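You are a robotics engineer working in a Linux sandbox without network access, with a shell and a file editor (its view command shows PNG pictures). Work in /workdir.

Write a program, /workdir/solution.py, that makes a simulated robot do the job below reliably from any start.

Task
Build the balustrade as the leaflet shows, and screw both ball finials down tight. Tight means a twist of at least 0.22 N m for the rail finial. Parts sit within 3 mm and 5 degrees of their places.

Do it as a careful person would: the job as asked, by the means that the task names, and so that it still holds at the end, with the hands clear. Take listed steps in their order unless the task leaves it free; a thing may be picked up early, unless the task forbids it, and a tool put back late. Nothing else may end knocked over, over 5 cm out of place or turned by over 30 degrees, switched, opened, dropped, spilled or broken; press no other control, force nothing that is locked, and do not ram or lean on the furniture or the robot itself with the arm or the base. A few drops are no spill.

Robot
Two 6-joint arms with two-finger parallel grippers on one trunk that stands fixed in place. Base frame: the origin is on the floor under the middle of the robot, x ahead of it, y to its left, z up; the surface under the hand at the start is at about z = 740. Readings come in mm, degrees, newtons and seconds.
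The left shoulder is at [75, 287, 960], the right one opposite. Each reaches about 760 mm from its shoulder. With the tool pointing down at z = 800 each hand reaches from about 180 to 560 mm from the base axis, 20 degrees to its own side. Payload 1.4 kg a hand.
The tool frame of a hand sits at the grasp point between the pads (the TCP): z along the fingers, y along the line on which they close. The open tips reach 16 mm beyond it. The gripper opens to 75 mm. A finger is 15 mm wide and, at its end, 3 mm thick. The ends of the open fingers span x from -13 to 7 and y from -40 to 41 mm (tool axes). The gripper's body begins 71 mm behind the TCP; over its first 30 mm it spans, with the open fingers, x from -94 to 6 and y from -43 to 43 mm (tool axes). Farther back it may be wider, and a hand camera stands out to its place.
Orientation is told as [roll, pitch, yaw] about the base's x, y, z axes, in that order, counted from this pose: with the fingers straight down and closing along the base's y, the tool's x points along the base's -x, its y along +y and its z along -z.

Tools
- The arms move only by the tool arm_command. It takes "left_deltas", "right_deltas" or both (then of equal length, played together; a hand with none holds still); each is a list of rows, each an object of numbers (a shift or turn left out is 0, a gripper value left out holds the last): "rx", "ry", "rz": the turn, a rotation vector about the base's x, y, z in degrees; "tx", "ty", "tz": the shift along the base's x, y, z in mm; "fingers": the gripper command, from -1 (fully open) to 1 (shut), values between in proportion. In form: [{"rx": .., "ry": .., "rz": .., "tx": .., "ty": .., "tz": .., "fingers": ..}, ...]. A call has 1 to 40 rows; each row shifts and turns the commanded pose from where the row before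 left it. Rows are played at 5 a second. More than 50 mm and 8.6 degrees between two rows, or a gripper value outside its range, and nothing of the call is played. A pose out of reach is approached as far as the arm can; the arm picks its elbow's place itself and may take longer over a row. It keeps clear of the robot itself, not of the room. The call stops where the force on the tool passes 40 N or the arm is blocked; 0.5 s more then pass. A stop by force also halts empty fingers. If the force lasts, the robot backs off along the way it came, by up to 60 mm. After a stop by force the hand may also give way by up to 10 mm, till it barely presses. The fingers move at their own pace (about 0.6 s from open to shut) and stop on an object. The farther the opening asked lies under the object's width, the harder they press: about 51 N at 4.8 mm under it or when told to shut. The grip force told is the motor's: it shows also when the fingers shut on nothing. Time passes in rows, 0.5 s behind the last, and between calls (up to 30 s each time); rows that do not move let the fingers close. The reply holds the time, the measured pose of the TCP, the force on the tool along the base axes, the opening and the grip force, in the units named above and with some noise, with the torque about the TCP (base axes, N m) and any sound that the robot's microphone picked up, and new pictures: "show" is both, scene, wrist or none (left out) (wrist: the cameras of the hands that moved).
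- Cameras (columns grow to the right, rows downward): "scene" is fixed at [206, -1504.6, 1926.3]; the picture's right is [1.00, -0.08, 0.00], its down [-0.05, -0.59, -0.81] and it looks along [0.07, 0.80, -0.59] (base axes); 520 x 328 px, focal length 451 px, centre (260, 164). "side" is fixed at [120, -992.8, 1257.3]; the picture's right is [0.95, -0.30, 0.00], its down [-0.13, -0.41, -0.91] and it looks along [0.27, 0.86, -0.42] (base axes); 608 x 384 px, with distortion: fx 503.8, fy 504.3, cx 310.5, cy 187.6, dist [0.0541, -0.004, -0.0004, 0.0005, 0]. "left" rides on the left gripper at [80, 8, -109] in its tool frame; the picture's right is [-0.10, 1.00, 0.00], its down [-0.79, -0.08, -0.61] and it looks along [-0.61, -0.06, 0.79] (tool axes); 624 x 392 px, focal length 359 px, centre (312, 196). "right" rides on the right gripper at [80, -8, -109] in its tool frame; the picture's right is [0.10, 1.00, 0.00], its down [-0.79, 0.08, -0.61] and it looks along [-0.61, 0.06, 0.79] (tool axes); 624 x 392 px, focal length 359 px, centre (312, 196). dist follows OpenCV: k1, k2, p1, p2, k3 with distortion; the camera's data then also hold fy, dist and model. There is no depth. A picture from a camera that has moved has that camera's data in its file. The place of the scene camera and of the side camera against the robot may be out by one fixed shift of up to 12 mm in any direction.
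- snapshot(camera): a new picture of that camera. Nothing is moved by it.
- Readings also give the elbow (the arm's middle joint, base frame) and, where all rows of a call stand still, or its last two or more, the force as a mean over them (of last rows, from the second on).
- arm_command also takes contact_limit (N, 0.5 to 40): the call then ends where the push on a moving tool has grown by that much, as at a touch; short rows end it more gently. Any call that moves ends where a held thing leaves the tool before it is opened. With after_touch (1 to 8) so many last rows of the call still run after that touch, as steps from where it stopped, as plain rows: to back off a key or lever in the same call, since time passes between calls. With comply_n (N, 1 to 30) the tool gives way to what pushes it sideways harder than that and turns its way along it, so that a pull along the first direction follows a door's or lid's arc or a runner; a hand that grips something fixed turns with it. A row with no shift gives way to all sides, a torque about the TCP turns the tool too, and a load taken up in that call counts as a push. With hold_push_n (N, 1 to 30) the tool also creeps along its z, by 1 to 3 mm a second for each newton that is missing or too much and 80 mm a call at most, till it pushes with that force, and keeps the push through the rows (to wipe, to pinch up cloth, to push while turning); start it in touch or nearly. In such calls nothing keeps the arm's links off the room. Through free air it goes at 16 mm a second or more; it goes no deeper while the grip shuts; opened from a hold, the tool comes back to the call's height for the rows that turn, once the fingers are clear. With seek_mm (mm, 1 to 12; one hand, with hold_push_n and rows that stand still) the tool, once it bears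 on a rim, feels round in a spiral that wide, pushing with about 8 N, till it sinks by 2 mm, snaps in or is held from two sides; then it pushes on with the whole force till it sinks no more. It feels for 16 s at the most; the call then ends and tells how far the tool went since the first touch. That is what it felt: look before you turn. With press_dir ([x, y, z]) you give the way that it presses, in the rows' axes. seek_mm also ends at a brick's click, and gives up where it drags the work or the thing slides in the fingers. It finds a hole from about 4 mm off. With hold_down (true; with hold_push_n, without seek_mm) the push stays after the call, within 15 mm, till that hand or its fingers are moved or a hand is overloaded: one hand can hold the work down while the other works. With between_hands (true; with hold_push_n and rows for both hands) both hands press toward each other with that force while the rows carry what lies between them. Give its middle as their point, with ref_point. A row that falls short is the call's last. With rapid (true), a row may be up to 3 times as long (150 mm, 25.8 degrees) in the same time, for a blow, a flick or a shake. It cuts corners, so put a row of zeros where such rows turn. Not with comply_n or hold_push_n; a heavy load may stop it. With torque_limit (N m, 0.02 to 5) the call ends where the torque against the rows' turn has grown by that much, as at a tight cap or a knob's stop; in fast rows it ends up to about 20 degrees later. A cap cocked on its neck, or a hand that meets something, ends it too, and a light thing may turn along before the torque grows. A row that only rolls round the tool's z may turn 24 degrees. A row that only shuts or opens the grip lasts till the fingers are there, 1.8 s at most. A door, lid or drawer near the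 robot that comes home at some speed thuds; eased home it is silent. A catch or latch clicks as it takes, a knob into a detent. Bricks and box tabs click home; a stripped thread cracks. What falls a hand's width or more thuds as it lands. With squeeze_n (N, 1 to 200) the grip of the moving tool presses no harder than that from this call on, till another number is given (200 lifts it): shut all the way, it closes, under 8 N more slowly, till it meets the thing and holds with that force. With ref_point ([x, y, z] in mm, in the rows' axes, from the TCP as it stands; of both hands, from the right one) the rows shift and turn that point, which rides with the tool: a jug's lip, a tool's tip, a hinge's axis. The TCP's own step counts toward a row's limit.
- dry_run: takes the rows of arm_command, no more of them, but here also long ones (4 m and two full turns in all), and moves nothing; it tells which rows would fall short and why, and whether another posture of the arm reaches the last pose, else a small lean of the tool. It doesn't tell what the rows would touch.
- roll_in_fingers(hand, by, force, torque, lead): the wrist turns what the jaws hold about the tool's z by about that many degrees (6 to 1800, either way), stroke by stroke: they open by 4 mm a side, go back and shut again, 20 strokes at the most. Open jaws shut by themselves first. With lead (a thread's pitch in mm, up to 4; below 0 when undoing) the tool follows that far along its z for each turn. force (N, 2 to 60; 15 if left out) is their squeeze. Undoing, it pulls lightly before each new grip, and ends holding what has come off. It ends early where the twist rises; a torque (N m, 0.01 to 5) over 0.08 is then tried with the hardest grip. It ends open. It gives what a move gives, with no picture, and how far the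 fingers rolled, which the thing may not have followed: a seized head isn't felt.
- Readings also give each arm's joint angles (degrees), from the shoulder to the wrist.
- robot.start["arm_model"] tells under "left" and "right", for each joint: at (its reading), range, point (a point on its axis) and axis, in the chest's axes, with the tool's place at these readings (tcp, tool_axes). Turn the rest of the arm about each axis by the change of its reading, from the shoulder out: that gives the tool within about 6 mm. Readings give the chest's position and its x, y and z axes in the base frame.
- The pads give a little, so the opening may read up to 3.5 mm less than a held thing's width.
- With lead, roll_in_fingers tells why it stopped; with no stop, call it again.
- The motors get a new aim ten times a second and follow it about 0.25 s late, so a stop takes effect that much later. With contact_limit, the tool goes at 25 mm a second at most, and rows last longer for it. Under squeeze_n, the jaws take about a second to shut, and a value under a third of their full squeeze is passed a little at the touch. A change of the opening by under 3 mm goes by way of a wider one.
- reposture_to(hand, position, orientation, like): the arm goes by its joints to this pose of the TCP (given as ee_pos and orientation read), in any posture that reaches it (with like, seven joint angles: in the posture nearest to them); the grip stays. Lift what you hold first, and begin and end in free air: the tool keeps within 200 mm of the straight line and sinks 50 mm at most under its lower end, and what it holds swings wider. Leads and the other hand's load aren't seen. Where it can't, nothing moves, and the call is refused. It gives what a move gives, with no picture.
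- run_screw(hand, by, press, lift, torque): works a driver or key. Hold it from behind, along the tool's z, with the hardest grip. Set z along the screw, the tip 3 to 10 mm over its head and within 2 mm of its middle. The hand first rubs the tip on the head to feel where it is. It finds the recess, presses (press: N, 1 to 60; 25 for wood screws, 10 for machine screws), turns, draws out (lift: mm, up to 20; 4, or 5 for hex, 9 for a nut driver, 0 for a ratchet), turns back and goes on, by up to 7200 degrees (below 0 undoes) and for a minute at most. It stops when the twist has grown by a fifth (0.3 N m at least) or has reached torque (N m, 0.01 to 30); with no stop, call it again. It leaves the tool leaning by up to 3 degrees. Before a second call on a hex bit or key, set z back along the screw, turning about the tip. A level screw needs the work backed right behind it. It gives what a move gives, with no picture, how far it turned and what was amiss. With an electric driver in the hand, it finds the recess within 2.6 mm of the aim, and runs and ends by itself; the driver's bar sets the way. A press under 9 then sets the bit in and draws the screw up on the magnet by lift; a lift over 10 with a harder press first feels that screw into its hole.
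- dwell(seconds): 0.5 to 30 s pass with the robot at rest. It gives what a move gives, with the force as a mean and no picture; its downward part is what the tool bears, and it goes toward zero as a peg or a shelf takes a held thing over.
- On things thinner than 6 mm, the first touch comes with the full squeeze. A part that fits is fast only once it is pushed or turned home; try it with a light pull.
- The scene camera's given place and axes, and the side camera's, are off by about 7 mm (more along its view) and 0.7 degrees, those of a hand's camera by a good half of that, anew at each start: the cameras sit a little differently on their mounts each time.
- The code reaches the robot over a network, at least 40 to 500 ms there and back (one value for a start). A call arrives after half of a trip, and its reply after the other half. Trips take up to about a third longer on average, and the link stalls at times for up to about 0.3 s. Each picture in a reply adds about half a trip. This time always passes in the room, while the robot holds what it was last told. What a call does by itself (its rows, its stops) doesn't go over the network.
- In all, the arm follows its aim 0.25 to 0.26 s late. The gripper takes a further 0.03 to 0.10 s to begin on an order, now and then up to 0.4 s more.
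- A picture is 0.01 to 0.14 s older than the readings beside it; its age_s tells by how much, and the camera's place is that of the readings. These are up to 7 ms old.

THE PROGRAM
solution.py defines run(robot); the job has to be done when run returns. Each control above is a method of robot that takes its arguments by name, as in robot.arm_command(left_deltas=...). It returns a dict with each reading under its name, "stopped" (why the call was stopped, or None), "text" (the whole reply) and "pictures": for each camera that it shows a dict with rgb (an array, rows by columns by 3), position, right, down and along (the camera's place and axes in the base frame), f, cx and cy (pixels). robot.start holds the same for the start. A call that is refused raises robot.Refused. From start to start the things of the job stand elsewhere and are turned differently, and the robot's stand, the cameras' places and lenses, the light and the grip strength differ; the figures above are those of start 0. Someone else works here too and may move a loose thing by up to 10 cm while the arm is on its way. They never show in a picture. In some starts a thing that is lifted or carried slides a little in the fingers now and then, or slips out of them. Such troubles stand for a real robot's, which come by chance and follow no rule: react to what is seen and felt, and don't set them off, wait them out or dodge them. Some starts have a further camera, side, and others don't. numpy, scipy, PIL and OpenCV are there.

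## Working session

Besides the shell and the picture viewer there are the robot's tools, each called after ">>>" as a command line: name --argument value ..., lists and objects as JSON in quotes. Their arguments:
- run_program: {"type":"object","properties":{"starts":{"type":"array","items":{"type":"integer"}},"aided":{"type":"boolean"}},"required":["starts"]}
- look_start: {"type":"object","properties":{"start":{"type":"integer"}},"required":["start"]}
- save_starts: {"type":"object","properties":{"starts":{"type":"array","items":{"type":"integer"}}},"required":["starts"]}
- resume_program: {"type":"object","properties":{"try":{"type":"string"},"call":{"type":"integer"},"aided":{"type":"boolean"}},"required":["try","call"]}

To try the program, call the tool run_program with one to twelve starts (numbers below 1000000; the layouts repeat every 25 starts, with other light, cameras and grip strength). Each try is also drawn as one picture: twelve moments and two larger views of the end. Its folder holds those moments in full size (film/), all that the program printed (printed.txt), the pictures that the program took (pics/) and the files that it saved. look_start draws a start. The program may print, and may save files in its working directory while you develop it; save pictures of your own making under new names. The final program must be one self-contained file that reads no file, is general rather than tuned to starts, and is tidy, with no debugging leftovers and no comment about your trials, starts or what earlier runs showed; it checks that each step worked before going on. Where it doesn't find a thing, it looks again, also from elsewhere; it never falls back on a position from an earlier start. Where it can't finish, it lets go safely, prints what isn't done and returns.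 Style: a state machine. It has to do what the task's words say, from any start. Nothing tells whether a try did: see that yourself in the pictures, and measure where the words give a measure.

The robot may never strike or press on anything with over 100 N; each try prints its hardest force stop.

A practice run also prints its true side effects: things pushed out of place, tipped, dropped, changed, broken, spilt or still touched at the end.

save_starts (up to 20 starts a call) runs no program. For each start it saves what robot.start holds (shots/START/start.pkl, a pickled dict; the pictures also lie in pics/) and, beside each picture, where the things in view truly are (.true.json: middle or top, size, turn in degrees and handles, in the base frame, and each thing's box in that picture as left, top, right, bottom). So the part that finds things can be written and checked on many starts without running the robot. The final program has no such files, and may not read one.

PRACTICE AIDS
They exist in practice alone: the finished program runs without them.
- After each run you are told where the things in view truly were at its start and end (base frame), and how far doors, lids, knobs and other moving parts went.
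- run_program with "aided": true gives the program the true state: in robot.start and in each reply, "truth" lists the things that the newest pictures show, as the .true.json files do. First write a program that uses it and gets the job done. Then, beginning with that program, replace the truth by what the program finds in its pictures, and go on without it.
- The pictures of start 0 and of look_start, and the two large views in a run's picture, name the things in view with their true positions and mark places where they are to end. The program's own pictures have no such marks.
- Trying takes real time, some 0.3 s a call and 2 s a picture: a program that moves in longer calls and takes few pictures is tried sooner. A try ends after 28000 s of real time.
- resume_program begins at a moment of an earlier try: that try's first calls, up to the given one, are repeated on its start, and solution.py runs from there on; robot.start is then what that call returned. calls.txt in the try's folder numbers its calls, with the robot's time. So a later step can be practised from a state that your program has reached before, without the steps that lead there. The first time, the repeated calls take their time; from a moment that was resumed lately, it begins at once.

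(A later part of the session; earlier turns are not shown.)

View /workdir/v/a.png

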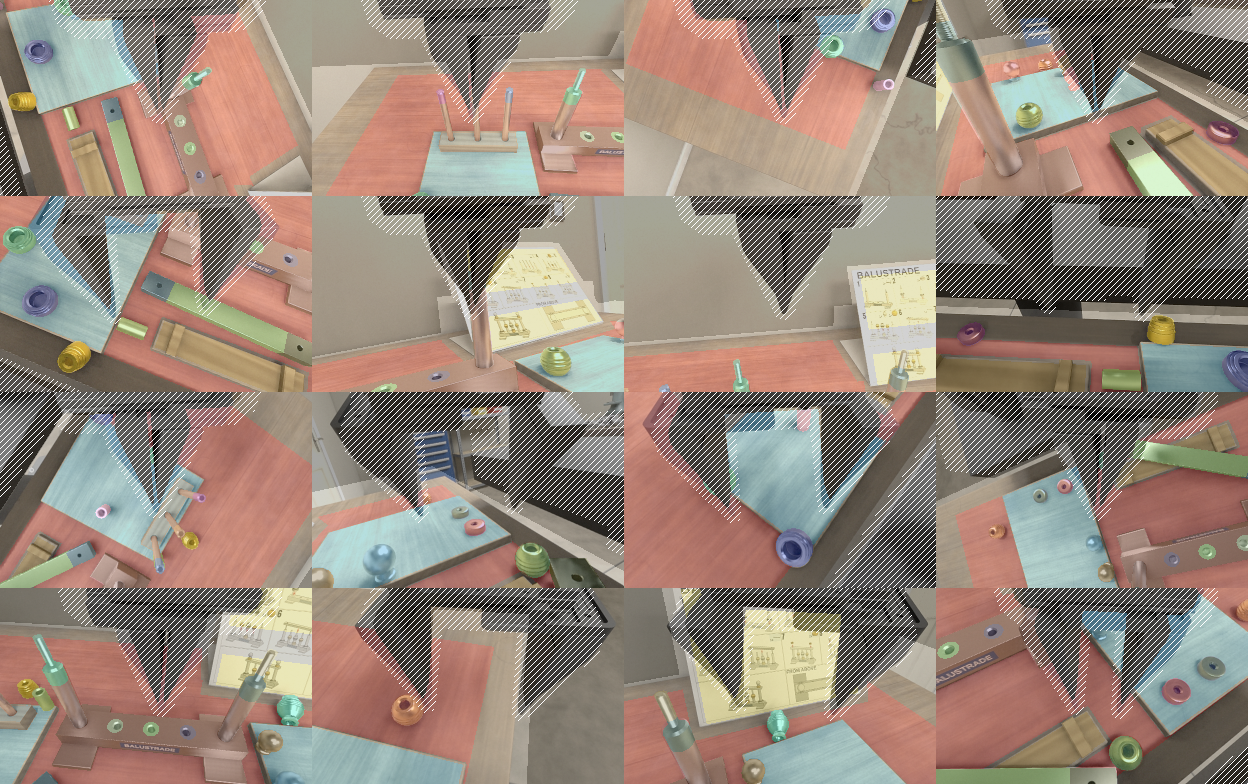

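```bash
cd /workdir; ls; ls lab | head -100; wc -l src/*.py *.py; cat label.py
```

```text
crop.py
dev.py
e4.py
e5.py
fake.py
furn.py
kin.py
lab
label.py
mont.py
off.py
old
pics
prof.py
refit.py
runs
scene.py
shots
solution.py
src
start0
t.py
v
009_start0.an
009_start0.ba
010_start1.an
010_start1.ba
010_start10.an
010_start10.ba
010_start11.an
010_start11.ba
010_start12.an
010_start12.ba
010_start2.an
010_start2.ba
010_start3.an
010_start3.ba
010_start4.an
010_start4.ba
010_start5.an
010_start5.ba
010_start6.an
010_start6.ba
010_start7.an
010_start7.ba
010_start8.an
010_start8.ba
010_start9.an
010_start9.ba
011_start13.an
011_start13.ba
011_start13.lb
011_start14.an
011_start14.ba
011_start15.an
011_start15.ba
011_start16.an
011_start16.ba
011_start17.an
011_start17.ba
011_start18.an
011_start18.ba
011_start19.an
011_start19.ba
011_start20.an
011_start20.ba
011_start21.an
011_start21.ba
011_start22.an
011_start22.ba
011_start22.lb
011_start23.an
011_start23.ba
011_start24.an
011_start24.ba
a.txt
b.txt
furn0.pkl
furn1.pkl
furn10.pkl
furn11.pkl
furn12.pkl
furn13.pkl
furn14.pkl
furn15.pkl
furn16.pkl
furn17.pkl
furn18.pkl
furn19.pkl
furn2.pkl
furn20.pkl
furn21.pkl
furn22.pkl
furn23.pkl
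furn24.pkl
furn3.pkl
furn4.pkl
furn5.pkl
furn6.pkl
furn7.pkl
furn8.pkl
furn9.pkl
  112 src/10_geometry.py
  134 src/20_kinematics.py
  198 src/30_arm.py
   28 crop.py
   28 dev.py
   56 e4.py
   39 e5.py
   22 fake.py
   45 furn.py
   36 kin.py
  132 label.py
   12 mont.py
  141 off.py
   30 prof.py
   11 refit.py
   41 scene.py
  511 solution.py
    6 t.py
 1582 total
from scene import *
CL='other table board rest holder leaflet base beam shaft cover sleeve cup bead urn collar finial tip stud shoulder hole eye'.split();CI={k:i for i,k in enumerate(CL)}
ANY=len(CL)   # some background class
yy,xx=np.mgrid[:196,:312];PIX=np.stack([2*xx+.5,2*yy+.5],-1);RAY=unit(np.concatenate([(PIX-C)/F,np.ones((196,312,1))],-1)).astype('f')
def hit_box(o,d,half):
    with np.errstate(all='ignore'):
        a,b=(-np.array(half)-o).astype('f')/d,(np.array(half)-o).astype('f')/d;lo,hi=np.minimum(a,b).max(-1),np.maximum(a,b).min(-1)
    return np.where((lo<hi)&(lo>0),lo,np.inf)
def hit_rev(o,d,prof):
    P=[(0,prof[0][1])]+list(prof)+[(0,prof[-1][1])];best=np.full(d.shape[:-1],np.inf);d=d.astype(float);dd=d[...,0]**2+d[...,1]**2;od=o[0]*d[...,0]+o[1]*d[...,1];oo=o[0]**2+o[1]**2
    with np.errstate(all='ignore'):
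      for (r0,z0),(r1,z1) in zip(P,P[1:]):
        if abs(z1-z0)<1e-6:
            t=(z0-o[2])/d[...,2];ok=(oo+2*t*od+t*t*dd<max(r0,r1)**2)&(t>0);best=np.where(ok&(t<best),t,best);continue
        k=(r1-r0)/(z1-z0);e=r0+k*(o[2]-z0);A=dd-(k*d[...,2])**2;B=od-e*k*d[...,2];q=np.sqrt(B*B-A*(oo-e*e))
        for t in((-B-q)/A,(-B+q)/A):
            z=o[2]+t*d[...,2];best=np.where((z>=z0)&(z<=z1)&(t>0)&(t<best),t,best)
    return best
class Canvas:
    def __init__(s,c,R): s.c,s.R=c,R;s.D=RAY@R.T.astype('f');s.z=np.full((196,312),np.inf);s.id=np.zeros((196,312),'B');s.T=[]
    def window(s,p,A,half):
        q=(p+(np.array([[i,j,k] for i in(-1,1) for j in(-1,1) for k in(-1,1)])*half)@A.T-s.c)@s.R
        if q[:,2].max()<5: return None
        if q[:,2].min()<5: return np.s_[:,:]
        u=(q[:,:2]/q[:,2:]*F+C)/2;lo=np.maximum(np.floor(u.min(0))-1,0).astype(int);hi=np.minimum(u.max(0)+2,[312,196]).astype(int)
        return np.s_[lo[1]:hi[1],lo[0]:hi[0]] if (hi>lo).all() else None
    def put(s,p,A,shape,label):
        rev=isinstance(shape,list);half=[max(r for r,z in shape)]*2+[max(abs(z) for r,z in shape)] if rev else shape;w=s.window(p,A,half)
        if w is None: return
        o=(s.c-p)@A;d=s.D[w]@A.astype('f');t=hit_rev(o,d,shape) if rev else hit_box(o,d,shape);m=t<s.z[w]
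        s.z[w][m]=t[m];s.id[w][m]=label(o+d[m]*t[m][:,None]) if callable(label) else label
    def mark(s,k,p,axis,w=1.,key=-1):
        s.T.append([CI[k],*((p-s.c)@s.R),*(axis@s.R),w,key,*p]);return 31+len(s.T)
def rim(k,half,b): return lambda q:np.where((abs(q[:,:2])>np.array(half[:2])-b).any(1),ANY,CI[k])
def fat(prof,g): return [(r+g,z) for r,z in prof]
def render(v,c,R,E,Fu,things):
    """things: dicts with kind, centre, axes (base, rail) or axis, weight, key"""
    cv=Canvas(c,R);b=Fu['bench'];B=about(2,b[2]);o=np.r_[b[:2],740.]
    with np.errstate(all='ignore'):
        t=(740-c[2])/cv.D[...,2];q=(c+cv.D*t[...,None]-o)@B
    cv.id[:]=np.where((t>0)&(q[...,0]>-215)&(q[...,0]<520)&(abs(q[...,1])<1100),ANY,0);cv.id[(t>0)&(q[...,0]>-150)&(q[...,0]<430)&(abs(q[...,1])<620)]=1
    for k,half,z,g in(('left',(149,114,7.5),747.5,1.5),('right',(149,114,7.5),747.5,1.5),('rest',(25,120,7.5),747.5,3),('holder',(18,85,12),767,1)):
        x=Fu[k];A=about(2,x[2]);p=np.r_[x[:2],z];cv.put(p-.1*UP,A,np.add(half,[g,g,0]),ANY);cv.put(p,A,np.add(half,[-g,-g,0]),CI.get(k,2));
        if k=='rest':
            for y in(-90,90): cv.put(p+A@[0,y,11],A,(24,8,3.5),CI[k])
    x=Fu['leaflet'];A=about(2,x[2]);L=A@about(1,-61.5);p=np.r_[x[:2],740]+A@[-24,0,0]
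    cv.put(p+L@[150,0,0],L,(168,228,1),lambda q:np.where((abs(q[:,0])>138)|(abs(q[:,1])>196),ANY,CI['leaflet']));cv.put(p+A@[130,0,60],A,(90,228,70),ANY) if (c-p)@A[:,0]>0 or abs((c-p)@A[:,1])>200 else 0
    cv.put(p+L@[150,0,0]+70*(c-p-L@[150,0,0])*0,L,(168,228,1),ANY)
    by=lambda k:[t for t in things if t['kind']==k]
    ends=lambda t:[(t['centre']+82*s*t['axis'],s*t['axis']) for s in(-1,1)]
    for t in things:
        k,p,w,key=t['kind'],t['centre'],t.get('weight',1.),t['key']*10
        if k=='base':
            A=t['axes'];o=p-104.5*A[:,2];H=[]
            for n,x in enumerate((-63,0,63)):
                h=o+A@[x,0,40];H.append(CI['base'] if any(norm((e-h)[:2])<7 and e[2]<h[2]-1 for r in by('rod') for e,_ in ends(r)) else cv.mark('hole',h,A[:,0],w,key+n))
            cv.put(o+24*A[:,2],A,(158,27,16),lambda q:np.where((q[:,2]>15.9)&(abs(q[:,0])<80)&(np.hypot((q[:,0]+94.5)%63-31.5,q[:,1])<14),np.array(H)[np.clip(np.round(q[:,0]/63).astype(int)+1,0,2)],CI['base']))
            for n,x in enumerate((-126,126)):
                cv.put(o+A@[x,0,4],A,(32,65,4),CI['base']);s=o+A@[x,0,209];h=o+A@[x,0,167]
                a=CI['shaft'] if any(norm(f['centre']-23*f['axis']-s+8*UP)<10 for f in by('finial')) else cv.mark('stud',s,A[:,2],w,key+3+n)
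                e=CI['shaft'] if any(abs(r['centre'][2]-h[2]-9)<8 and norm(r['centre']-p)<90 for r in by('rail')) else cv.mark('shoulder',h,A[:,2],w,key+5+n)
                cv.put(o+A@[x,0,0],A,[(12,40),(12,165),(10,167),(4.8,167),(4.8,209)],lambda q:np.where(q[:,2]>180,a,np.where(q[:,2]>143,e,CI['shaft'])))
        elif k=='rail':
            A=t['axes'];H=[CI['beam'] if any(norm(f['centre']-p-A@[x,0,15])<8 for f in by('collar')) else cv.mark('eye',p+A@[x,0,9],-np.sign(x)*A[:,0],w,key+n) for n,x in enumerate((-126,126))]
            cv.put(p,A,(152,18,9),lambda q:np.where(abs(q[:,0])>102,np.where(q[:,0]<0,*H),CI['beam']))
        elif k=='rod':
            H=[]
            for n,(e,a) in enumerate(ends(t)):
                buried=(a[2]<-.9 and e[2]<779) or any(norm((e-r['centre'])@r['axes']*[0,1,1])<10 and norm(e-r['centre'])<80 for r in by('rail')) or any(norm(f['centre']-e)<PROF[f['kind']][-1][1]+1 for f in things if f['kind'] in('sleeve','cup','bead','urn'))
                H.append(CI['shaft'] if buried else cv.mark('tip',e,a,w,key+n))
            cv.put(p,upright_on(t['axis']),fat(PROF[k],.4),lambda q:np.where(q[:,2]>56,H[1],np.where(q[:,2]<-56,H[0],CI['shaft'])))
        else: cv.put(p,upright_on(t['axis']),PROF[k],cv.mark(k,p,t['axis'],w,key))
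    # things that may hide the scene: the robot's body, the other arm, the own hand
    maybe=np.zeros((196,312),'B');sure=maybe.copy();zz=np.minimum(cv.z,np.where(cv.D[...,2]<0,(740-c[2])/np.minimum(cv.D[...,2],-1e-4),1e4))
    maybe[hit_box(c-[-20,0,855],cv.D,(178,430,52))<zz]=1;sure[hit_box(c-[-20,0,862],cv.D,(155,400,15))<zz]=1;maybe[hit_box(c-[-40,0,400],cv.D,(150,150,430))<zz]=1
    a=v['h']=='left';O=Build(-SIDES[v['h']],E[int(a)]);ob=O.balls(v['oj'][None],v['ogap'])[0];pl=O.chain(v['oj'])[0];ob=np.vstack([ob]+[np.r_[pl[1]+s*(pl[2]-pl[1]),45] for s in np.linspace(-.3,1,8)])
    def hull(P,grow,out,depth):
        q=(P[:,:3]-c)@R;ok=q[:,2]>P[:,3]+5
        if not ok.any(): return
        q,r=q[ok],np.maximum(P[ok,3]+grow,.3);an=np.linspace(0,6.28,11)[:,None,None];u=(q[:,:2]/q[:,2:]*F+C+(r*norm(q)/q[:,2]**2*F)[:,None]*np.concatenate([np.cos(an),np.sin(an)],2)).reshape(-1,2)/2
        m=np.zeros((196,312),'B');cv2.fillConvexPoly(m,cv2.convexHull(np.clip(u,-3000,3000).astype('i')),1);out[(m>0)&(zz>(norm(q)-r).min()+depth)]=1
    nf=len(FINGER_BALLS)
    for P in[ob[:nf],ob[nf:2*nf],ob[2*nf:2*nf+20]]+[x[None] for x in ob[2*nf+20:]]: hull(P,7 if len(P)==1 else 3,maybe,0)
    for x in ob: hull(x[None],-.35*x[3]-1,sure,2*x[3])
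    Bd=Build(SIDES[v['h']],E[1-int(a)]);f=FINGER_BALLS+[0,v['gap']/2,0,0];T=lambda P:np.c_[(P[:,:3]-Bd.camera_place)@Bd.camera_axes@R.T+c,P[:,3]]
    for P in(f,f*[1,-1,1,1],PALM_BALLS[:20]): hull(T(P),3.5,maybe,0)
    for P in(f[5:],f[5:]*[1,-1,1,1],PALM_BALLS[:20]): hull(T(P),-4,sure,75)
    maybe|=sure;cv.id[sure>0]=0;cv.id[maybe>0]|=128
    return cv.id,np.array(cv.T,'f').reshape(-1,12)
def thing(t,key,axes):
    k=KIND[t['name']];p=np.array(t['centre'],float);o=dict(kind=k,centre=p,key=key)
    if k=='base': o['axes']=about(2,t['yaw']);p[2]=844.5
    elif k=='rail':
        A=about(2,t['yaw']);o['axes']=A@about(1,t['tilt']*axes.get('rail',1)) if t['tilt']>1 else A
    elif t['tilt']<3 or t['tilt']>177:
        o['axis']=UP*(1 if t['tilt']<3 else -1);h=PROF[k][-1][1]
        for z in(740,755):
            if abs(p[2]-h-z)<.7: p[2]=z+h
    else:
        a=axes.get(tuple(t['centre']),0)
        if abs(t['tilt']-90)<2: a=t['yaw']-90
        o['axis']=about(2,a)@about(1,t['tilt'])@UP;o['weight']=.3
    return o
def static_world(d,n):
    Fu,ax=pickle.load(open(f'lab/furn{n%25}.pkl','rb'));x=Fu['right'];bj=45 if x[2]>25 else 0;Fu['bench']=np.r_[(Fu['left'][:2]+x[:2])/2,bj];return Fu,ax
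def views_things(d,ax):
    """per view, the things with the unlisted ones carried over"""
    cur=world(d['V']);cnt={};state=[]
    for t in cur:
        cnt[t['name']]=cnt.get(t['name'],0)+1
        if cnt[t['name']]<={'plain baluster':3,'baluster cup':1,'slim urn':1}.get(t['name'],2): state.append(t)
    out=[]
    for v in d['V']:
        used=set()
        for _,i,t in sorted([(norm(np.subtract(s['centre'],t['centre'])),i,n) for i,s in enumerate(state) for n,t in enumerate(v['truth']) if s['name']==t['name']]):
            if i in used or -1-t in used: continue
            used|={i,-1-t};state[i]=v['truth'][t]
        out.append([thing(t,i,ax) for i,t in enumerate(state)])
    return out
def paint(v,ids):
    im=cv2.resize(cv2.imread(v['file']),(312,196),interpolation=cv2.INTER_AREA);col=np.random.default_rng(3).integers(40,255,(128,3));col[0]=0;col[ANY]=128
    o=(.65*255*(im/255)**.7+.35*col[ids&127]).astype('B');o[(ids>127)&((xx+yy)%6==0)]=255;return o
if __name__=='__main__':
  for fn in sys.argv[1:]:
    d=pickle.load(open(fn,'rb'));n=int(fn.split('start')[1][:-3]);Fu,ax=static_world(d,n);c,R=d['o']['pose'];out=[];fix=pickle.load(open(fn[:-2]+'fix','rb')) if os.path.exists(fn[:-2]+'fix') else None
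    TH=fix['things'] if fix else views_things(d,ax)
    if fix: c,R=fix['pose'];d['E']=fix['E']
    for i,(v,th) in enumerate(zip(d['V'],TH)):
        ids,T=render(v,c[i],R[i],d['E'],Fu,th);T[:,7]*=1 if d['o']['n'][i]>60 else .4
        if n==0 and 14<=i<46: ids[(ids==ANY)|(ids==2)|(ids==4)|(ids==1)]=ANY;T[:,7]*=.3
        out.append(dict(jpg=cv2.imencode('.jpg',cv2.imread(v['file']),[cv2.IMWRITE_JPEG_QUALITY,96,cv2.IMWRITE_JPEG_SAMPLING_FACTOR,cv2.IMWRITE_JPEG_SAMPLING_FACTOR_444])[1],ids=cv2.imencode('.png',ids)[1],T=T,area=np.bincount(ids.ravel(),minlength=128)[32:32+len(T)],up=R[i][2]))
    pickle.dump(out,open(fn[:-2]+'lb','wb'))
```

```bash
cd /workdir; cat src/10_geometry.py src/20_kinematics.py src/30_arm.py
```

```text
import base64
import lzma
from dataclasses import dataclass, field

import cv2
import numpy as np
from scipy import ndimage
from scipy.optimize import least_squares
from scipy.spatial import cKDTree
from scipy.spatial.transform import Rotation

cv2.setNumThreads(1)


class Trouble(Exception):
    """A step did not work; the state machine decides what to do next."""


# ---------------------------------------------------------------- geometry

EX, EY, UP = np.eye(3)
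FLAT = EX + EY
TABLE_Z, BOARD_Z = 740.0, 755.0
TOOL_DOWN = np.diag([-1.0, 1.0, -1.0])


def norm(v):
    return np.linalg.norm(v, axis=-1)


def unit(v):
    return v / np.maximum(norm(v), 1e-9)[..., None]


def angle_between(a, b):
    return np.degrees(np.arccos(np.clip(np.sum(unit(a) * unit(b), -1), -1, 1)))


def heading(v):
    return np.degrees(np.arctan2(v[..., 1], v[..., 0]))


def turn(vector):
    return Rotation.from_rotvec(np.radians(vector)).as_matrix()


def turn_vector(matrix):
    return np.degrees(Rotation.from_matrix(matrix).as_rotvec())


def about(axis, degrees):
    """Turns about coordinate axis 0, 1 or 2, for any array of angles."""
    c, s = np.cos(np.radians(degrees)), np.sin(np.radians(degrees))
    i, j = (axis + 1) % 3, (axis + 2) % 3
    matrix = np.zeros(np.shape(degrees) + (3, 3))
    matrix[..., axis, axis] = 1
    matrix[..., i, i] = matrix[..., j, j] = c
    matrix[..., j, i], matrix[..., i, j] = s, -s
    return matrix


def apply(matrix, v):
    return (matrix @ np.asarray(v, float)[..., None])[..., 0]


def inverse(matrix):
    return np.swapaxes(matrix, -1, -2)


def upright_on(axis):
    """The smallest turn that takes the vertical to this axis."""
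    across = np.cross(UP, axis)
    return turn(angle_between(UP, axis) * (unit(across) if norm(across) > 1e-6 else EX))


def tool_axes(azimuth, lean):
    """Fingers down, leaning so that they point ahead along the azimuth."""
    return about(2, azimuth) @ about(1, -np.asarray(lean, float)) @ TOOL_DOWN


@dataclass
class Solid:
    """A box whose upright edges are rounded; a cylinder where the radius fills it."""
    centre: np.ndarray
    half: tuple
    radius: float = 0.0
    axes: np.ndarray = field(default_factory=lambda: np.eye(3))

    def distance(self, points):
        d = np.abs((points - self.centre) @ self.axes) - self.half
        x, y, z = d[..., 0] + self.radius, d[..., 1] + self.radius, d[..., 2]
        side = np.hypot(np.maximum(x, 0), np.maximum(y, 0)) + np.minimum(np.maximum(x, y), 0) - self.radius
        return np.hypot(np.maximum(side, 0), np.maximum(z, 0)) + np.minimum(np.maximum(side, z), 0)


def cylinder(centre, radius, height, axis=UP):
    return Solid(np.asarray(centre, float), (radius, radius, height / 2), radius, upright_on(axis))


def clearance(balls, solids, enough=60.0):
    """Least distance to the solids for each set of balls (x, y, z, radius); capped at `enough`."""
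    least = np.full(len(balls), enough)
    low, high = (balls[..., :3] - balls[..., 3:]).min(1), (balls[..., :3] + balls[..., 3:]).max(1)
    for solid in solids:
        reach = np.abs(solid.axes) @ solid.half + enough
        near = ((solid.centre + reach > low) & (solid.centre - reach < high)).all(1)
        if near.any():
            some = balls[near]
            least[near] = np.minimum(least[near], (solid.distance(some[..., :3]) - some[..., 3]).min(1))
    return least


# ---------------------------------------------------------------- the arms' build

SIDES = {"left": 1, "right": -1}
JOINT_AXES = (2, 1, 1, 1, 0, 2)
LINKS = np.array([[20, 0, 0], [0, 0, 264], [245, 0, 60], [0, 0, -74], [0, 0, 0], [-44, 0, -166.3]])
JOINT_LOW = np.array([-148.0, -88, -58, -178, -88, -118])
JOINT_HIGH = np.array([148.0, 118, 85, -2, 88, 118])
FRICTION = np.array([0.35, 0.8, 0.95, 0.9, 1.05, 1.03])    # degrees by which a moving joint trails its command
SAG = np.array([0, 0, 0.3, -0.1, 0.08, 0])
LASH = np.array([-0.15, -0.05, -0.03, -0.06, -0.16, -0.2])
STIFFNESS = np.array([1.4, 1.4, 1.4, 0.175, 0.175, 0.175])  # N m per degree
CAMERA_AXES = Rotation.from_matrix([[-0.0974, -0.787, -0.6093], [0.9953, -0.0772, -0.0595],
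                                    [-0.0002, -0.6121, 0.7908]]).as_matrix()
CAMERA_PLACE = np.array([80.0, 7.9, -109.9])
FULL_GAP = 75.0
TRUEST_POSE = np.array([0.0, 30, -7, -23, 0, 0])            # where the tool's place is read without error

# Balls (x, y, z, radius) that fill a hand, in tool axes; a finger's y counts from its inner face.
FINGER_BALLS = np.array(
    [[x, thick / 2, z, max(thick / 2, 2.5)]
     for z, back, thick, count in [(13.5, -2, 3, 2), (8, -7, 4, 3), (1, -13, 5, 3), (-7, -17, 6, 3), (-16, -22, 8, 3),
                                   (-28, -30, 13, 3), (-42, -46, 19, 3), (-58, -94, 24, 5)]
     for x in np.linspace(back + max(thick / 2, 2.5), 7.5 - max(thick / 2, 2.5), count)])
PALM_BALLS = np.array(
    [[x, y, -78, 12] for x in (-84, -64, -44, -24, -4) for y in (-33, -11, 11, 33)]
    + [[-44, 0, z, 31] for z in (-105, -135, -165)] + [[-78, 0, -98, 20]]
    + [[x, x / 11, -123, 8] for x in (-5, 10, 25, 40, 55)] + [[87, 8, -121, 21]], float)
ROBOT_BODY = [Solid(np.array([-20.0, 0, 862]), (175, 425, 38)), cylinder([-120, 0, 1300], 45, 800),
              cylinder([60, 300, 950], 55, 130), cylinder([60, -300, 950], 55, 130)]


class Build:
    """One arm's kinematics, with the errors of its joint readings, its camera's mount and its stand."""

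    # joint offsets, camera shift and turn, stand shift and turn, joint flex per N m
    USUAL = np.r_[0, 0.05, 0.1, 0, 0, 0.5, np.zeros(10), -0.9, 0, 0, 0.04, 0.08, 0.37, 0.62, 0]
    SPREAD = np.r_[0.45, 0.35, 0.3, 2.7, 1.6, 2, 3, 2.2, 4, 0.3, 0.3, 0.3, 0.8, 0.8, 0.6, 0.15, 0.3, 1e-3,
                   1e-3, 0.01, 0.02, 0.08, 0.08, 1e-3]

    def __init__(self, side, errors=USUAL):
        self.side, self.errors = side, errors
        mirror = np.diag([1.0, side, 1.0])
        self.camera_place = mirror @ CAMERA_PLACE + errors[6:9]
        self.camera_axes = mirror @ CAMERA_AXES @ np.diag([side, 1.0, 1.0]) @ turn(errors[9:12])
        self.root, self.root_axes = np.array([60.0, 300.0 * side, 960.0]), np.eye(3)
        ideal = self.chain(TRUEST_POSE)[0][6]
        self.root_axes = turn(errors[15:18])
        self.root = self.root + ideal - self.tool(TRUEST_POSE)[0] + errors[12:15]

    def chain(self, angles):
        """Places and axes of the six joints and of the tool, for true joint angles."""
        place, axes = np.broadcast_to(self.root, angles.shape[:-1] + (3,)), self.root_axes
        places, frames = [place], []
        for j in range(6):
            axes = axes @ about(JOINT_AXES[j], angles[..., j])
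            place = place + axes @ LINKS[j]
            places.append(place)
            frames.append(axes)
        return places, frames + [axes @ TOOL_DOWN]

    def misreading(self, joints, way=0.0):
        """True minus read joint angles: a fixed offset, bending under the arm's weight, and backlash."""
        places, frames = self.chain(joints)
        weights = [((places[1] + places[2]) / 2, 1.47), ((places[2] + places[3]) / 2, 0.98),
                   ((places[3] + places[4]) / 2, 0.47), (places[4] - 20 * frames[4][..., 2], 0.4),
                   (places[6] + frames[6] @ [-44, 0, -100], 0.7)]
        torque = np.zeros(joints.shape)
        for j in range(1, 5):
            lever = sum(mass * (place - places[j]) for place, mass in weights[j - 1:])
            axis = frames[j][..., JOINT_AXES[j]]
            torque[..., j] = 9.81e-3 * (lever[..., 0] * axis[..., 1] - lever[..., 1] * axis[..., 0])
        return self.errors[:6] + self.errors[18:] * torque + LASH * way

    def tool(self, joints, way=0.0):
        places, frames = self.chain(joints + self.misreading(joints, way))
        return places[6], frames[6]

    def camera(self, joints, way=0.0):
        place, axes = self.tool(joints, way)
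        return place + axes @ self.camera_place, axes @ self.camera_axes

    def solve(self, place, axes):
        """The joint readings that put the tool at a pose; NaN where it is out of reach."""
        wrist = (place - 44 * axes[..., 0] - 166.3 * axes[..., 2] - self.root) @ self.root_axes
        yaw = heading(wrist)
        m = about(2, -yaw) @ self.root_axes.T @ axes @ TOOL_DOWN
        pitch = np.arctan2(m[..., 0, 2], m[..., 2, 2])
        out = np.hypot(wrist[..., 0], wrist[..., 1]) - 20 + 74 * np.sin(pitch)
        up = wrist[..., 2] + 74 * np.cos(pitch)
        span, upper, fore = np.hypot(out, up), 264.0, np.hypot(245, 60)
        with np.errstate(invalid="ignore"):
            shoulder = np.arctan2(out, up) - np.arccos((upper ** 2 + span ** 2 - fore ** 2) / (2 * upper * span))
            elbow = np.arccos((span ** 2 - upper ** 2 - fore ** 2) / (2 * upper * fore)) - np.arctan2(245, 60)
        angles = np.degrees(np.stack([np.radians(yaw), shoulder, elbow, pitch - shoulder - elbow,
                                      np.arcsin(np.clip(-m[..., 1, 2], -1, 1)),
                                      np.arctan2(m[..., 1, 0], m[..., 1, 1])], -1))
        return angles - self.misreading(angles)

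    def jacobian(self, joints):
        """Tool motion (m and rad) per radian of each joint."""
        places, frames = self.chain(joints)
        axes = np.array([frames[j][:, JOINT_AXES[j]] for j in range(6)])
        return np.vstack([np.cross(axes, places[6] - np.array(places[:6])).T / 1000, axes.T])

    def balls(self, joints, gap, load=()):
        """Balls that fill the hand, its load and the arm, for each row of joints; the fingers come first."""
        places, frames = self.chain(joints + self.misreading(joints))
        finger = FINGER_BALLS + [0, gap / 2, 0, 0]
        hand = np.vstack([finger, finger * [1, -1, 1, 1], PALM_BALLS * [1, self.side, 1, 1], np.reshape(load, (-1, 4))])
        arm = [(places[4] + 55 * frames[3][..., 0], 38), (places[4] + 30 * frames[3][..., 2], 36), (places[3], 40)]
        arm += [(places[3] + share * (places[2] - places[3]), 38) for share in (0.2, 0.4, 0.6, 0.8, 1.0)]
        centres = np.concatenate([places[6][:, None] + hand[:, :3] @ inverse(frames[6]),
                                  np.stack([centre for centre, _ in arm], 1)], 1)
        radii = np.r_[hand[:, 3], [radius for _, radius in arm]]
        return np.concatenate([centres, np.broadcast_to(radii[:, None], centres.shape[:2] + (1,))], -1)


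def joint_room(joints):
    """Degrees to the nearest end of a joint's range; negative out of reach."""
    return np.nan_to_num(np.minimum(joints - JOINT_LOW, JOINT_HIGH - joints).min(-1), nan=-99.0)


IDEAL = {name: Build(side, np.zeros(24)) for name, side in SIDES.items()}


def read_joints(reply, name):
    """Joint readings in this program's convention, sharpened by the finer reading of the tool's place."""
    q, side = reply[name + "_joint angles"], SIDES[name]
    joints = np.array([-side * q[0], q[1], q[3] - 90, q[4] - 90, side * (q[5] - 90), side * q[6]])
    jacobian = IDEAL[name].jacobian(joints)[:3] * np.radians(1000)
    miss = reply[name + "_ee_pos"] - IDEAL[name].tool(joints)[0]
    return joints + jacobian.T @ np.linalg.solve(jacobian @ jacobian.T + 9 * np.eye(3), miss)


# ---------------------------------------------------------------- moving an arm

RANDOM = np.random.default_rng(0)
OPEN, SHUT = -1.0, 1.0


@dataclass(eq=False)
class View:
    """A hand camera's picture, with the joint readings it was taken at."""
    arm: "Arm"
    rgb: np.ndarray
    focal: float
    joints: np.ndarray
    way: np.ndarray
    gap: float

    def camera(self):
        return self.arm.build.camera(self.joints, self.way)

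    def lens(self):
        rows, columns = self.rgb.shape[:2]
        return np.array([[self.focal, 0, (columns - 1) / 2], [0, self.focal, (rows - 1) / 2], [0, 0, 1]])

    def rays(self, pixels):
        """Directions in the camera's axes."""
        return unit(np.c_[pixels, np.ones(len(pixels))] @ np.linalg.inv(self.lens()).T)

    def pixels(self, points):
        place, axes = self.camera()
        seen = (points - place) @ axes @ self.lens().T
        return seen[..., :2] / np.maximum(seen[..., 2:], 1e-3)


class Arm:
    """Plans in joint space, and leads the soft joints by as much as their friction holds them back."""

    def __init__(self, robot, name):
        self.robot, self.name, self.build = robot, name, Build(SIDES[name])
        self.other = None
        self.load = np.zeros((0, 4))
        self.way, self.trim = np.zeros(6), np.zeros(6)
        self.note(robot.start)
        self.command, self.goal = self.joints.copy(), self.joints.copy()

    def note(self, reply):
        self.joints, self.gap = read_joints(reply, self.name), reply[self.name + "_finger_gap"]
        return reply

    def leaning(self):
        """The side of its backlash on which each joint rests."""
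        return np.clip((self.command - self.joints) / 0.5, -1, 1)

    def pose(self):
        return self.build.tool(self.joints, self.leaning())

    def aimed_pose(self):
        return self.build.tool(self.goal)

    def picture(self):
        shot = self.play([self.command], show="wrist")["pictures"][self.name]
        return View(self, shot["rgb"], shot["f"], self.joints, self.leaning(), self.gap)

    def anchor(self):
        """Commands the pose the arm is in, after a call that left the commanded pose unknown."""
        place, axes = IDEAL[self.name].tool(self.joints)
        self.command, self.goal, self.trim = self.joints.copy(), self.joints.copy(), np.zeros(6)
        try:
            self.note(self.robot.reposture_to(
                hand=self.name, position=place.tolist(),
                orientation=Rotation.from_matrix(axes @ TOOL_DOWN).as_euler("xyz", degrees=True).tolist()))
        except self.robot.Refused:
            pass

    def play(self, commands, fingers=None, rest=0, **options):
        """Sends joint commands as rows of tool motion."""
        path = np.vstack([self.command, commands])
        places, axes = IDEAL[self.name].tool(path)
        counts = 1 + np.maximum(norm(np.diff(places, axis=0)) / 46, norm(turn_vector(axes[1:] @ inverse(axes[:-1]))) / 8)
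        path = np.vstack([path[0]] + [np.linspace(a, b, int(n) + 1)[1:] for a, b, n in zip(path, path[1:], counts)])
        path = np.vstack([path] + [path[-1]] * rest)
        places, axes = IDEAL[self.name].tool(path)
        steps = np.c_[np.diff(places, axis=0), turn_vector(axes[1:] @ inverse(axes[:-1]))]
        rows = [dict(zip(("tx", "ty", "tz", "rx", "ry", "rz"), step)) for step in steps.tolist()]
        if fingers is not None:
            rows[0]["fingers"] = float(fingers)
        for first in range(0, len(rows), 40):
            reply = self.note(self.robot.arm_command(**{self.name + "_deltas": rows[first:first + 40]}, **options))
            self.command = path[min(first + 40, len(rows))]
            if reply["stopped"] or "out of reach" in reply["text"]:
                self.anchor()
                raise Trouble(f"the {self.name} arm was held up: {reply['stopped'] or 'out of reach'}")
        return reply

    def follow(self, goals, push=None, **options):
        """Takes the joints through these readings; `push` is a force (N) for the tool to press with."""
        if joint_room(goals).min() < -2:
            raise Trouble(f"the {self.name} arm cannot go that way")
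        extra = 0 if push is None else self.build.jacobian(self.goal)[:3].T @ push / STIFFNESS
        commands = []
        for goal in goals:
            self.way = np.where(np.abs(goal - self.goal) > 0.03, np.sign(goal - self.goal), self.way)
            self.goal = goal
            commands.append(goal + FRICTION * self.way - SAG + self.trim + extra)
        return self.play(np.clip(commands, JOINT_LOW - [0, 0, 6, 0, 0, 0], JOINT_HIGH), **options)

    def slide(self, place, axes=None, step=12.0, **options):
        """A straight move of the tool, `step` mm a row."""
        start, start_axes = self.aimed_pose()
        twist = np.zeros(3) if axes is None else turn_vector(axes @ start_axes.T)
        shares = np.linspace(0, 1, 2 + int(max(norm(place - start) / step, norm(twist) / 4)))[1:, None]
        return self.follow(self.build.solve(start + shares * (place - start), turn(shares * twist) @ start_axes), **options)

    def settle(self, place, axes, back, tolerance=0.8, tries=5):
        """Comes in from `back` again and again, with the command trimmed each time, until the tool rests on the spot."""
        goal = self.build.solve(place, axes)
        run_up = goal - self.build.solve(place + back, axes)
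        way = np.where(run_up < 0, -1.0, 1.0)
        swing = way * np.maximum(0.8 - np.abs(run_up), 0)
        path = (goal - np.outer([1, 1, 1, 0.75, 0.5, 0.25, 0.1, 0], run_up)
                - np.outer([0, 1, 1, 0.5, 0, 0, 0, 0], swing))
        along = unit(back)
        for attempt in range(tries):
            self.follow(path, rest=1)
            miss = self.pose()[0] - place
            if norm(miss - miss @ along * along) < tolerance and abs(miss @ along) < 2 * tolerance:
                break
            if attempt + 1 < tries:
                self.trim = np.clip(self.trim + (0.9 if attempt == 0 else 0.6) * self.shortfall(), -4, 4)
        return miss

    def shortfall(self):
        return self.goal - self.joints - LASH * self.leaning()

    def grip(self, fingers, **options):
        self.play([self.command], fingers=fingers, **options)
        return self.gap

    def open_to(self, gap):
        return self.grip(np.clip(1 - 2 * gap / FULL_GAP, OPEN, SHUT))

    def room(self, joints, solids, gap=None, load=None):
        """Clearance of the arm from the solids, the robot's body and the other arm, for each row of joints."""
        balls = self.build.balls(joints, self.gap if gap is None else gap, self.load if load is None else load)
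        least = clearance(balls, solids + ROBOT_BODY)
        theirs = self.other.build.balls(self.other.joints[None], self.other.gap, self.other.load)[0]
        near = np.flatnonzero((norm(balls[:, -8:, None, :3] - theirs[-8:, :3]).min((1, 2)) < 520))
        for size in np.unique(np.ceil(theirs[:, 3] / 14)) if len(near) else ():
            group = theirs[np.ceil(theirs[:, 3] / 14) == size]
            apart = cKDTree(group[:, :3]).query(balls[near, :, :3], distance_upper_bound=150)[0]
            least[near] = np.minimum(least[near], (apart - balls[near, :, 3]).min(1) - group[:, 3].max() - 5)
        return least

    def travel(self, goal, solids, margin=25.0, **options):
        """Moves through free air to a goal in joint space, along the shortest clear curve of many tried."""
        start, count = self.goal, 900
        s = np.linspace(0, 1, 41)[:, None]
        weights = np.c_[(1 - s) ** 3, 3 * s * (1 - s) ** 2, 3 * s * s * (1 - s), s ** 3]
        bend = (RANDOM.normal(size=(count, 1, 6)) + 0.7 * RANDOM.normal(size=(count, 2, 6))) * [14, 18, 18, 22, 18, 24]
        bend = (bend + [0, -14, -16, 10, 0, 0]) * np.linspace(0, 1.8, count)[:, None, None]
        shares = RANDOM.uniform([-0.1, 0.5], [0.5, 1.1], (count, 2))[..., None]
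        shares[0, :, 0] = 1 / 3, 2 / 3
        inner = np.clip(start + shares * (goal - start) + bend, JOINT_LOW + 2, JOINT_HIGH - 2)
        curves = weights @ np.concatenate([np.tile(start, (count, 1, 1)), inner, np.tile(goal, (count, 1, 1))], 1)
        ends = self.room(np.array([start, goal]), solids) - 1
        for batch in np.split(curves, [1, 10] + list(range(40, count, 60))):
            places = self.build.chain(batch)[0][6]
            gone = np.c_[np.zeros(len(batch)), np.cumsum(norm(np.diff(places, axis=1)), axis=1)]
            needed = np.minimum(margin, np.minimum(ends[0] + 0.25 * gone, ends[1] + 0.25 * (gone[:, -1:] - gone)))
            clear = (self.room(batch.reshape(-1, 6), solids).reshape(gone.shape) >= needed).all(1)
            if clear.any():
                return self.run_along(batch[np.argmin(np.where(clear, gone[:, -1], np.inf))], **options)
        raise Trouble(f"the {self.name} arm finds no clear way")

    def run_along(self, curve, speed=1.0, **options):
        places, axes = self.build.tool(curve)
        rows = np.max([norm(np.diff(places, axis=0)) / 36, norm(turn_vector(axes[1:] @ inverse(axes[:-1]))) / 6.5,
                       np.abs(np.diff(curve, axis=0)).max(1) / 7], axis=0) / speed
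        rows *= 1 + np.maximum(-38 - curve[1:, 2], 0) / 14     # a stretched elbow magnifies the force reading
        rows = np.r_[0, np.cumsum(rows + 1e-6)]
        t = np.linspace(0, 1, int(1.2 * rows[-1]) + 3)[1:]
        eased = (0.6 * t + 0.4 * t * t * (3 - 2 * t)) * rows[-1]
        self.trim = np.zeros(6)
        return self.follow(np.column_stack([np.interp(eased, rows, joint) for joint in curve.T]), **options)

    def viewpoints(self, target, distances, spots, solids, margin=25.0):
        """Clear poses from which the camera has the target at one of these spots (tangents off its axis)."""
        radial = heading(target - self.build.root)
        azimuth, lean, distance, spot = (grid.ravel() for grid in np.meshgrid(
            radial + np.arange(-100, 101, 12.5), np.arange(-20, 71, 10), distances, np.arange(len(spots))))
        axes = tool_axes(azimuth, lean)
        sight = apply(axes @ self.build.camera_axes, unit(np.c_[spots, np.ones(len(spots))])[spot])
        eye = target - sight * distance[:, None]
        joints = self.build.solve(eye - axes @ self.build.camera_place, axes)
        keep = np.flatnonzero(joint_room(joints) > 5)
        keep = keep[self.room(joints[keep], solids) > margin]
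        return joints[keep], eye[keep]
```

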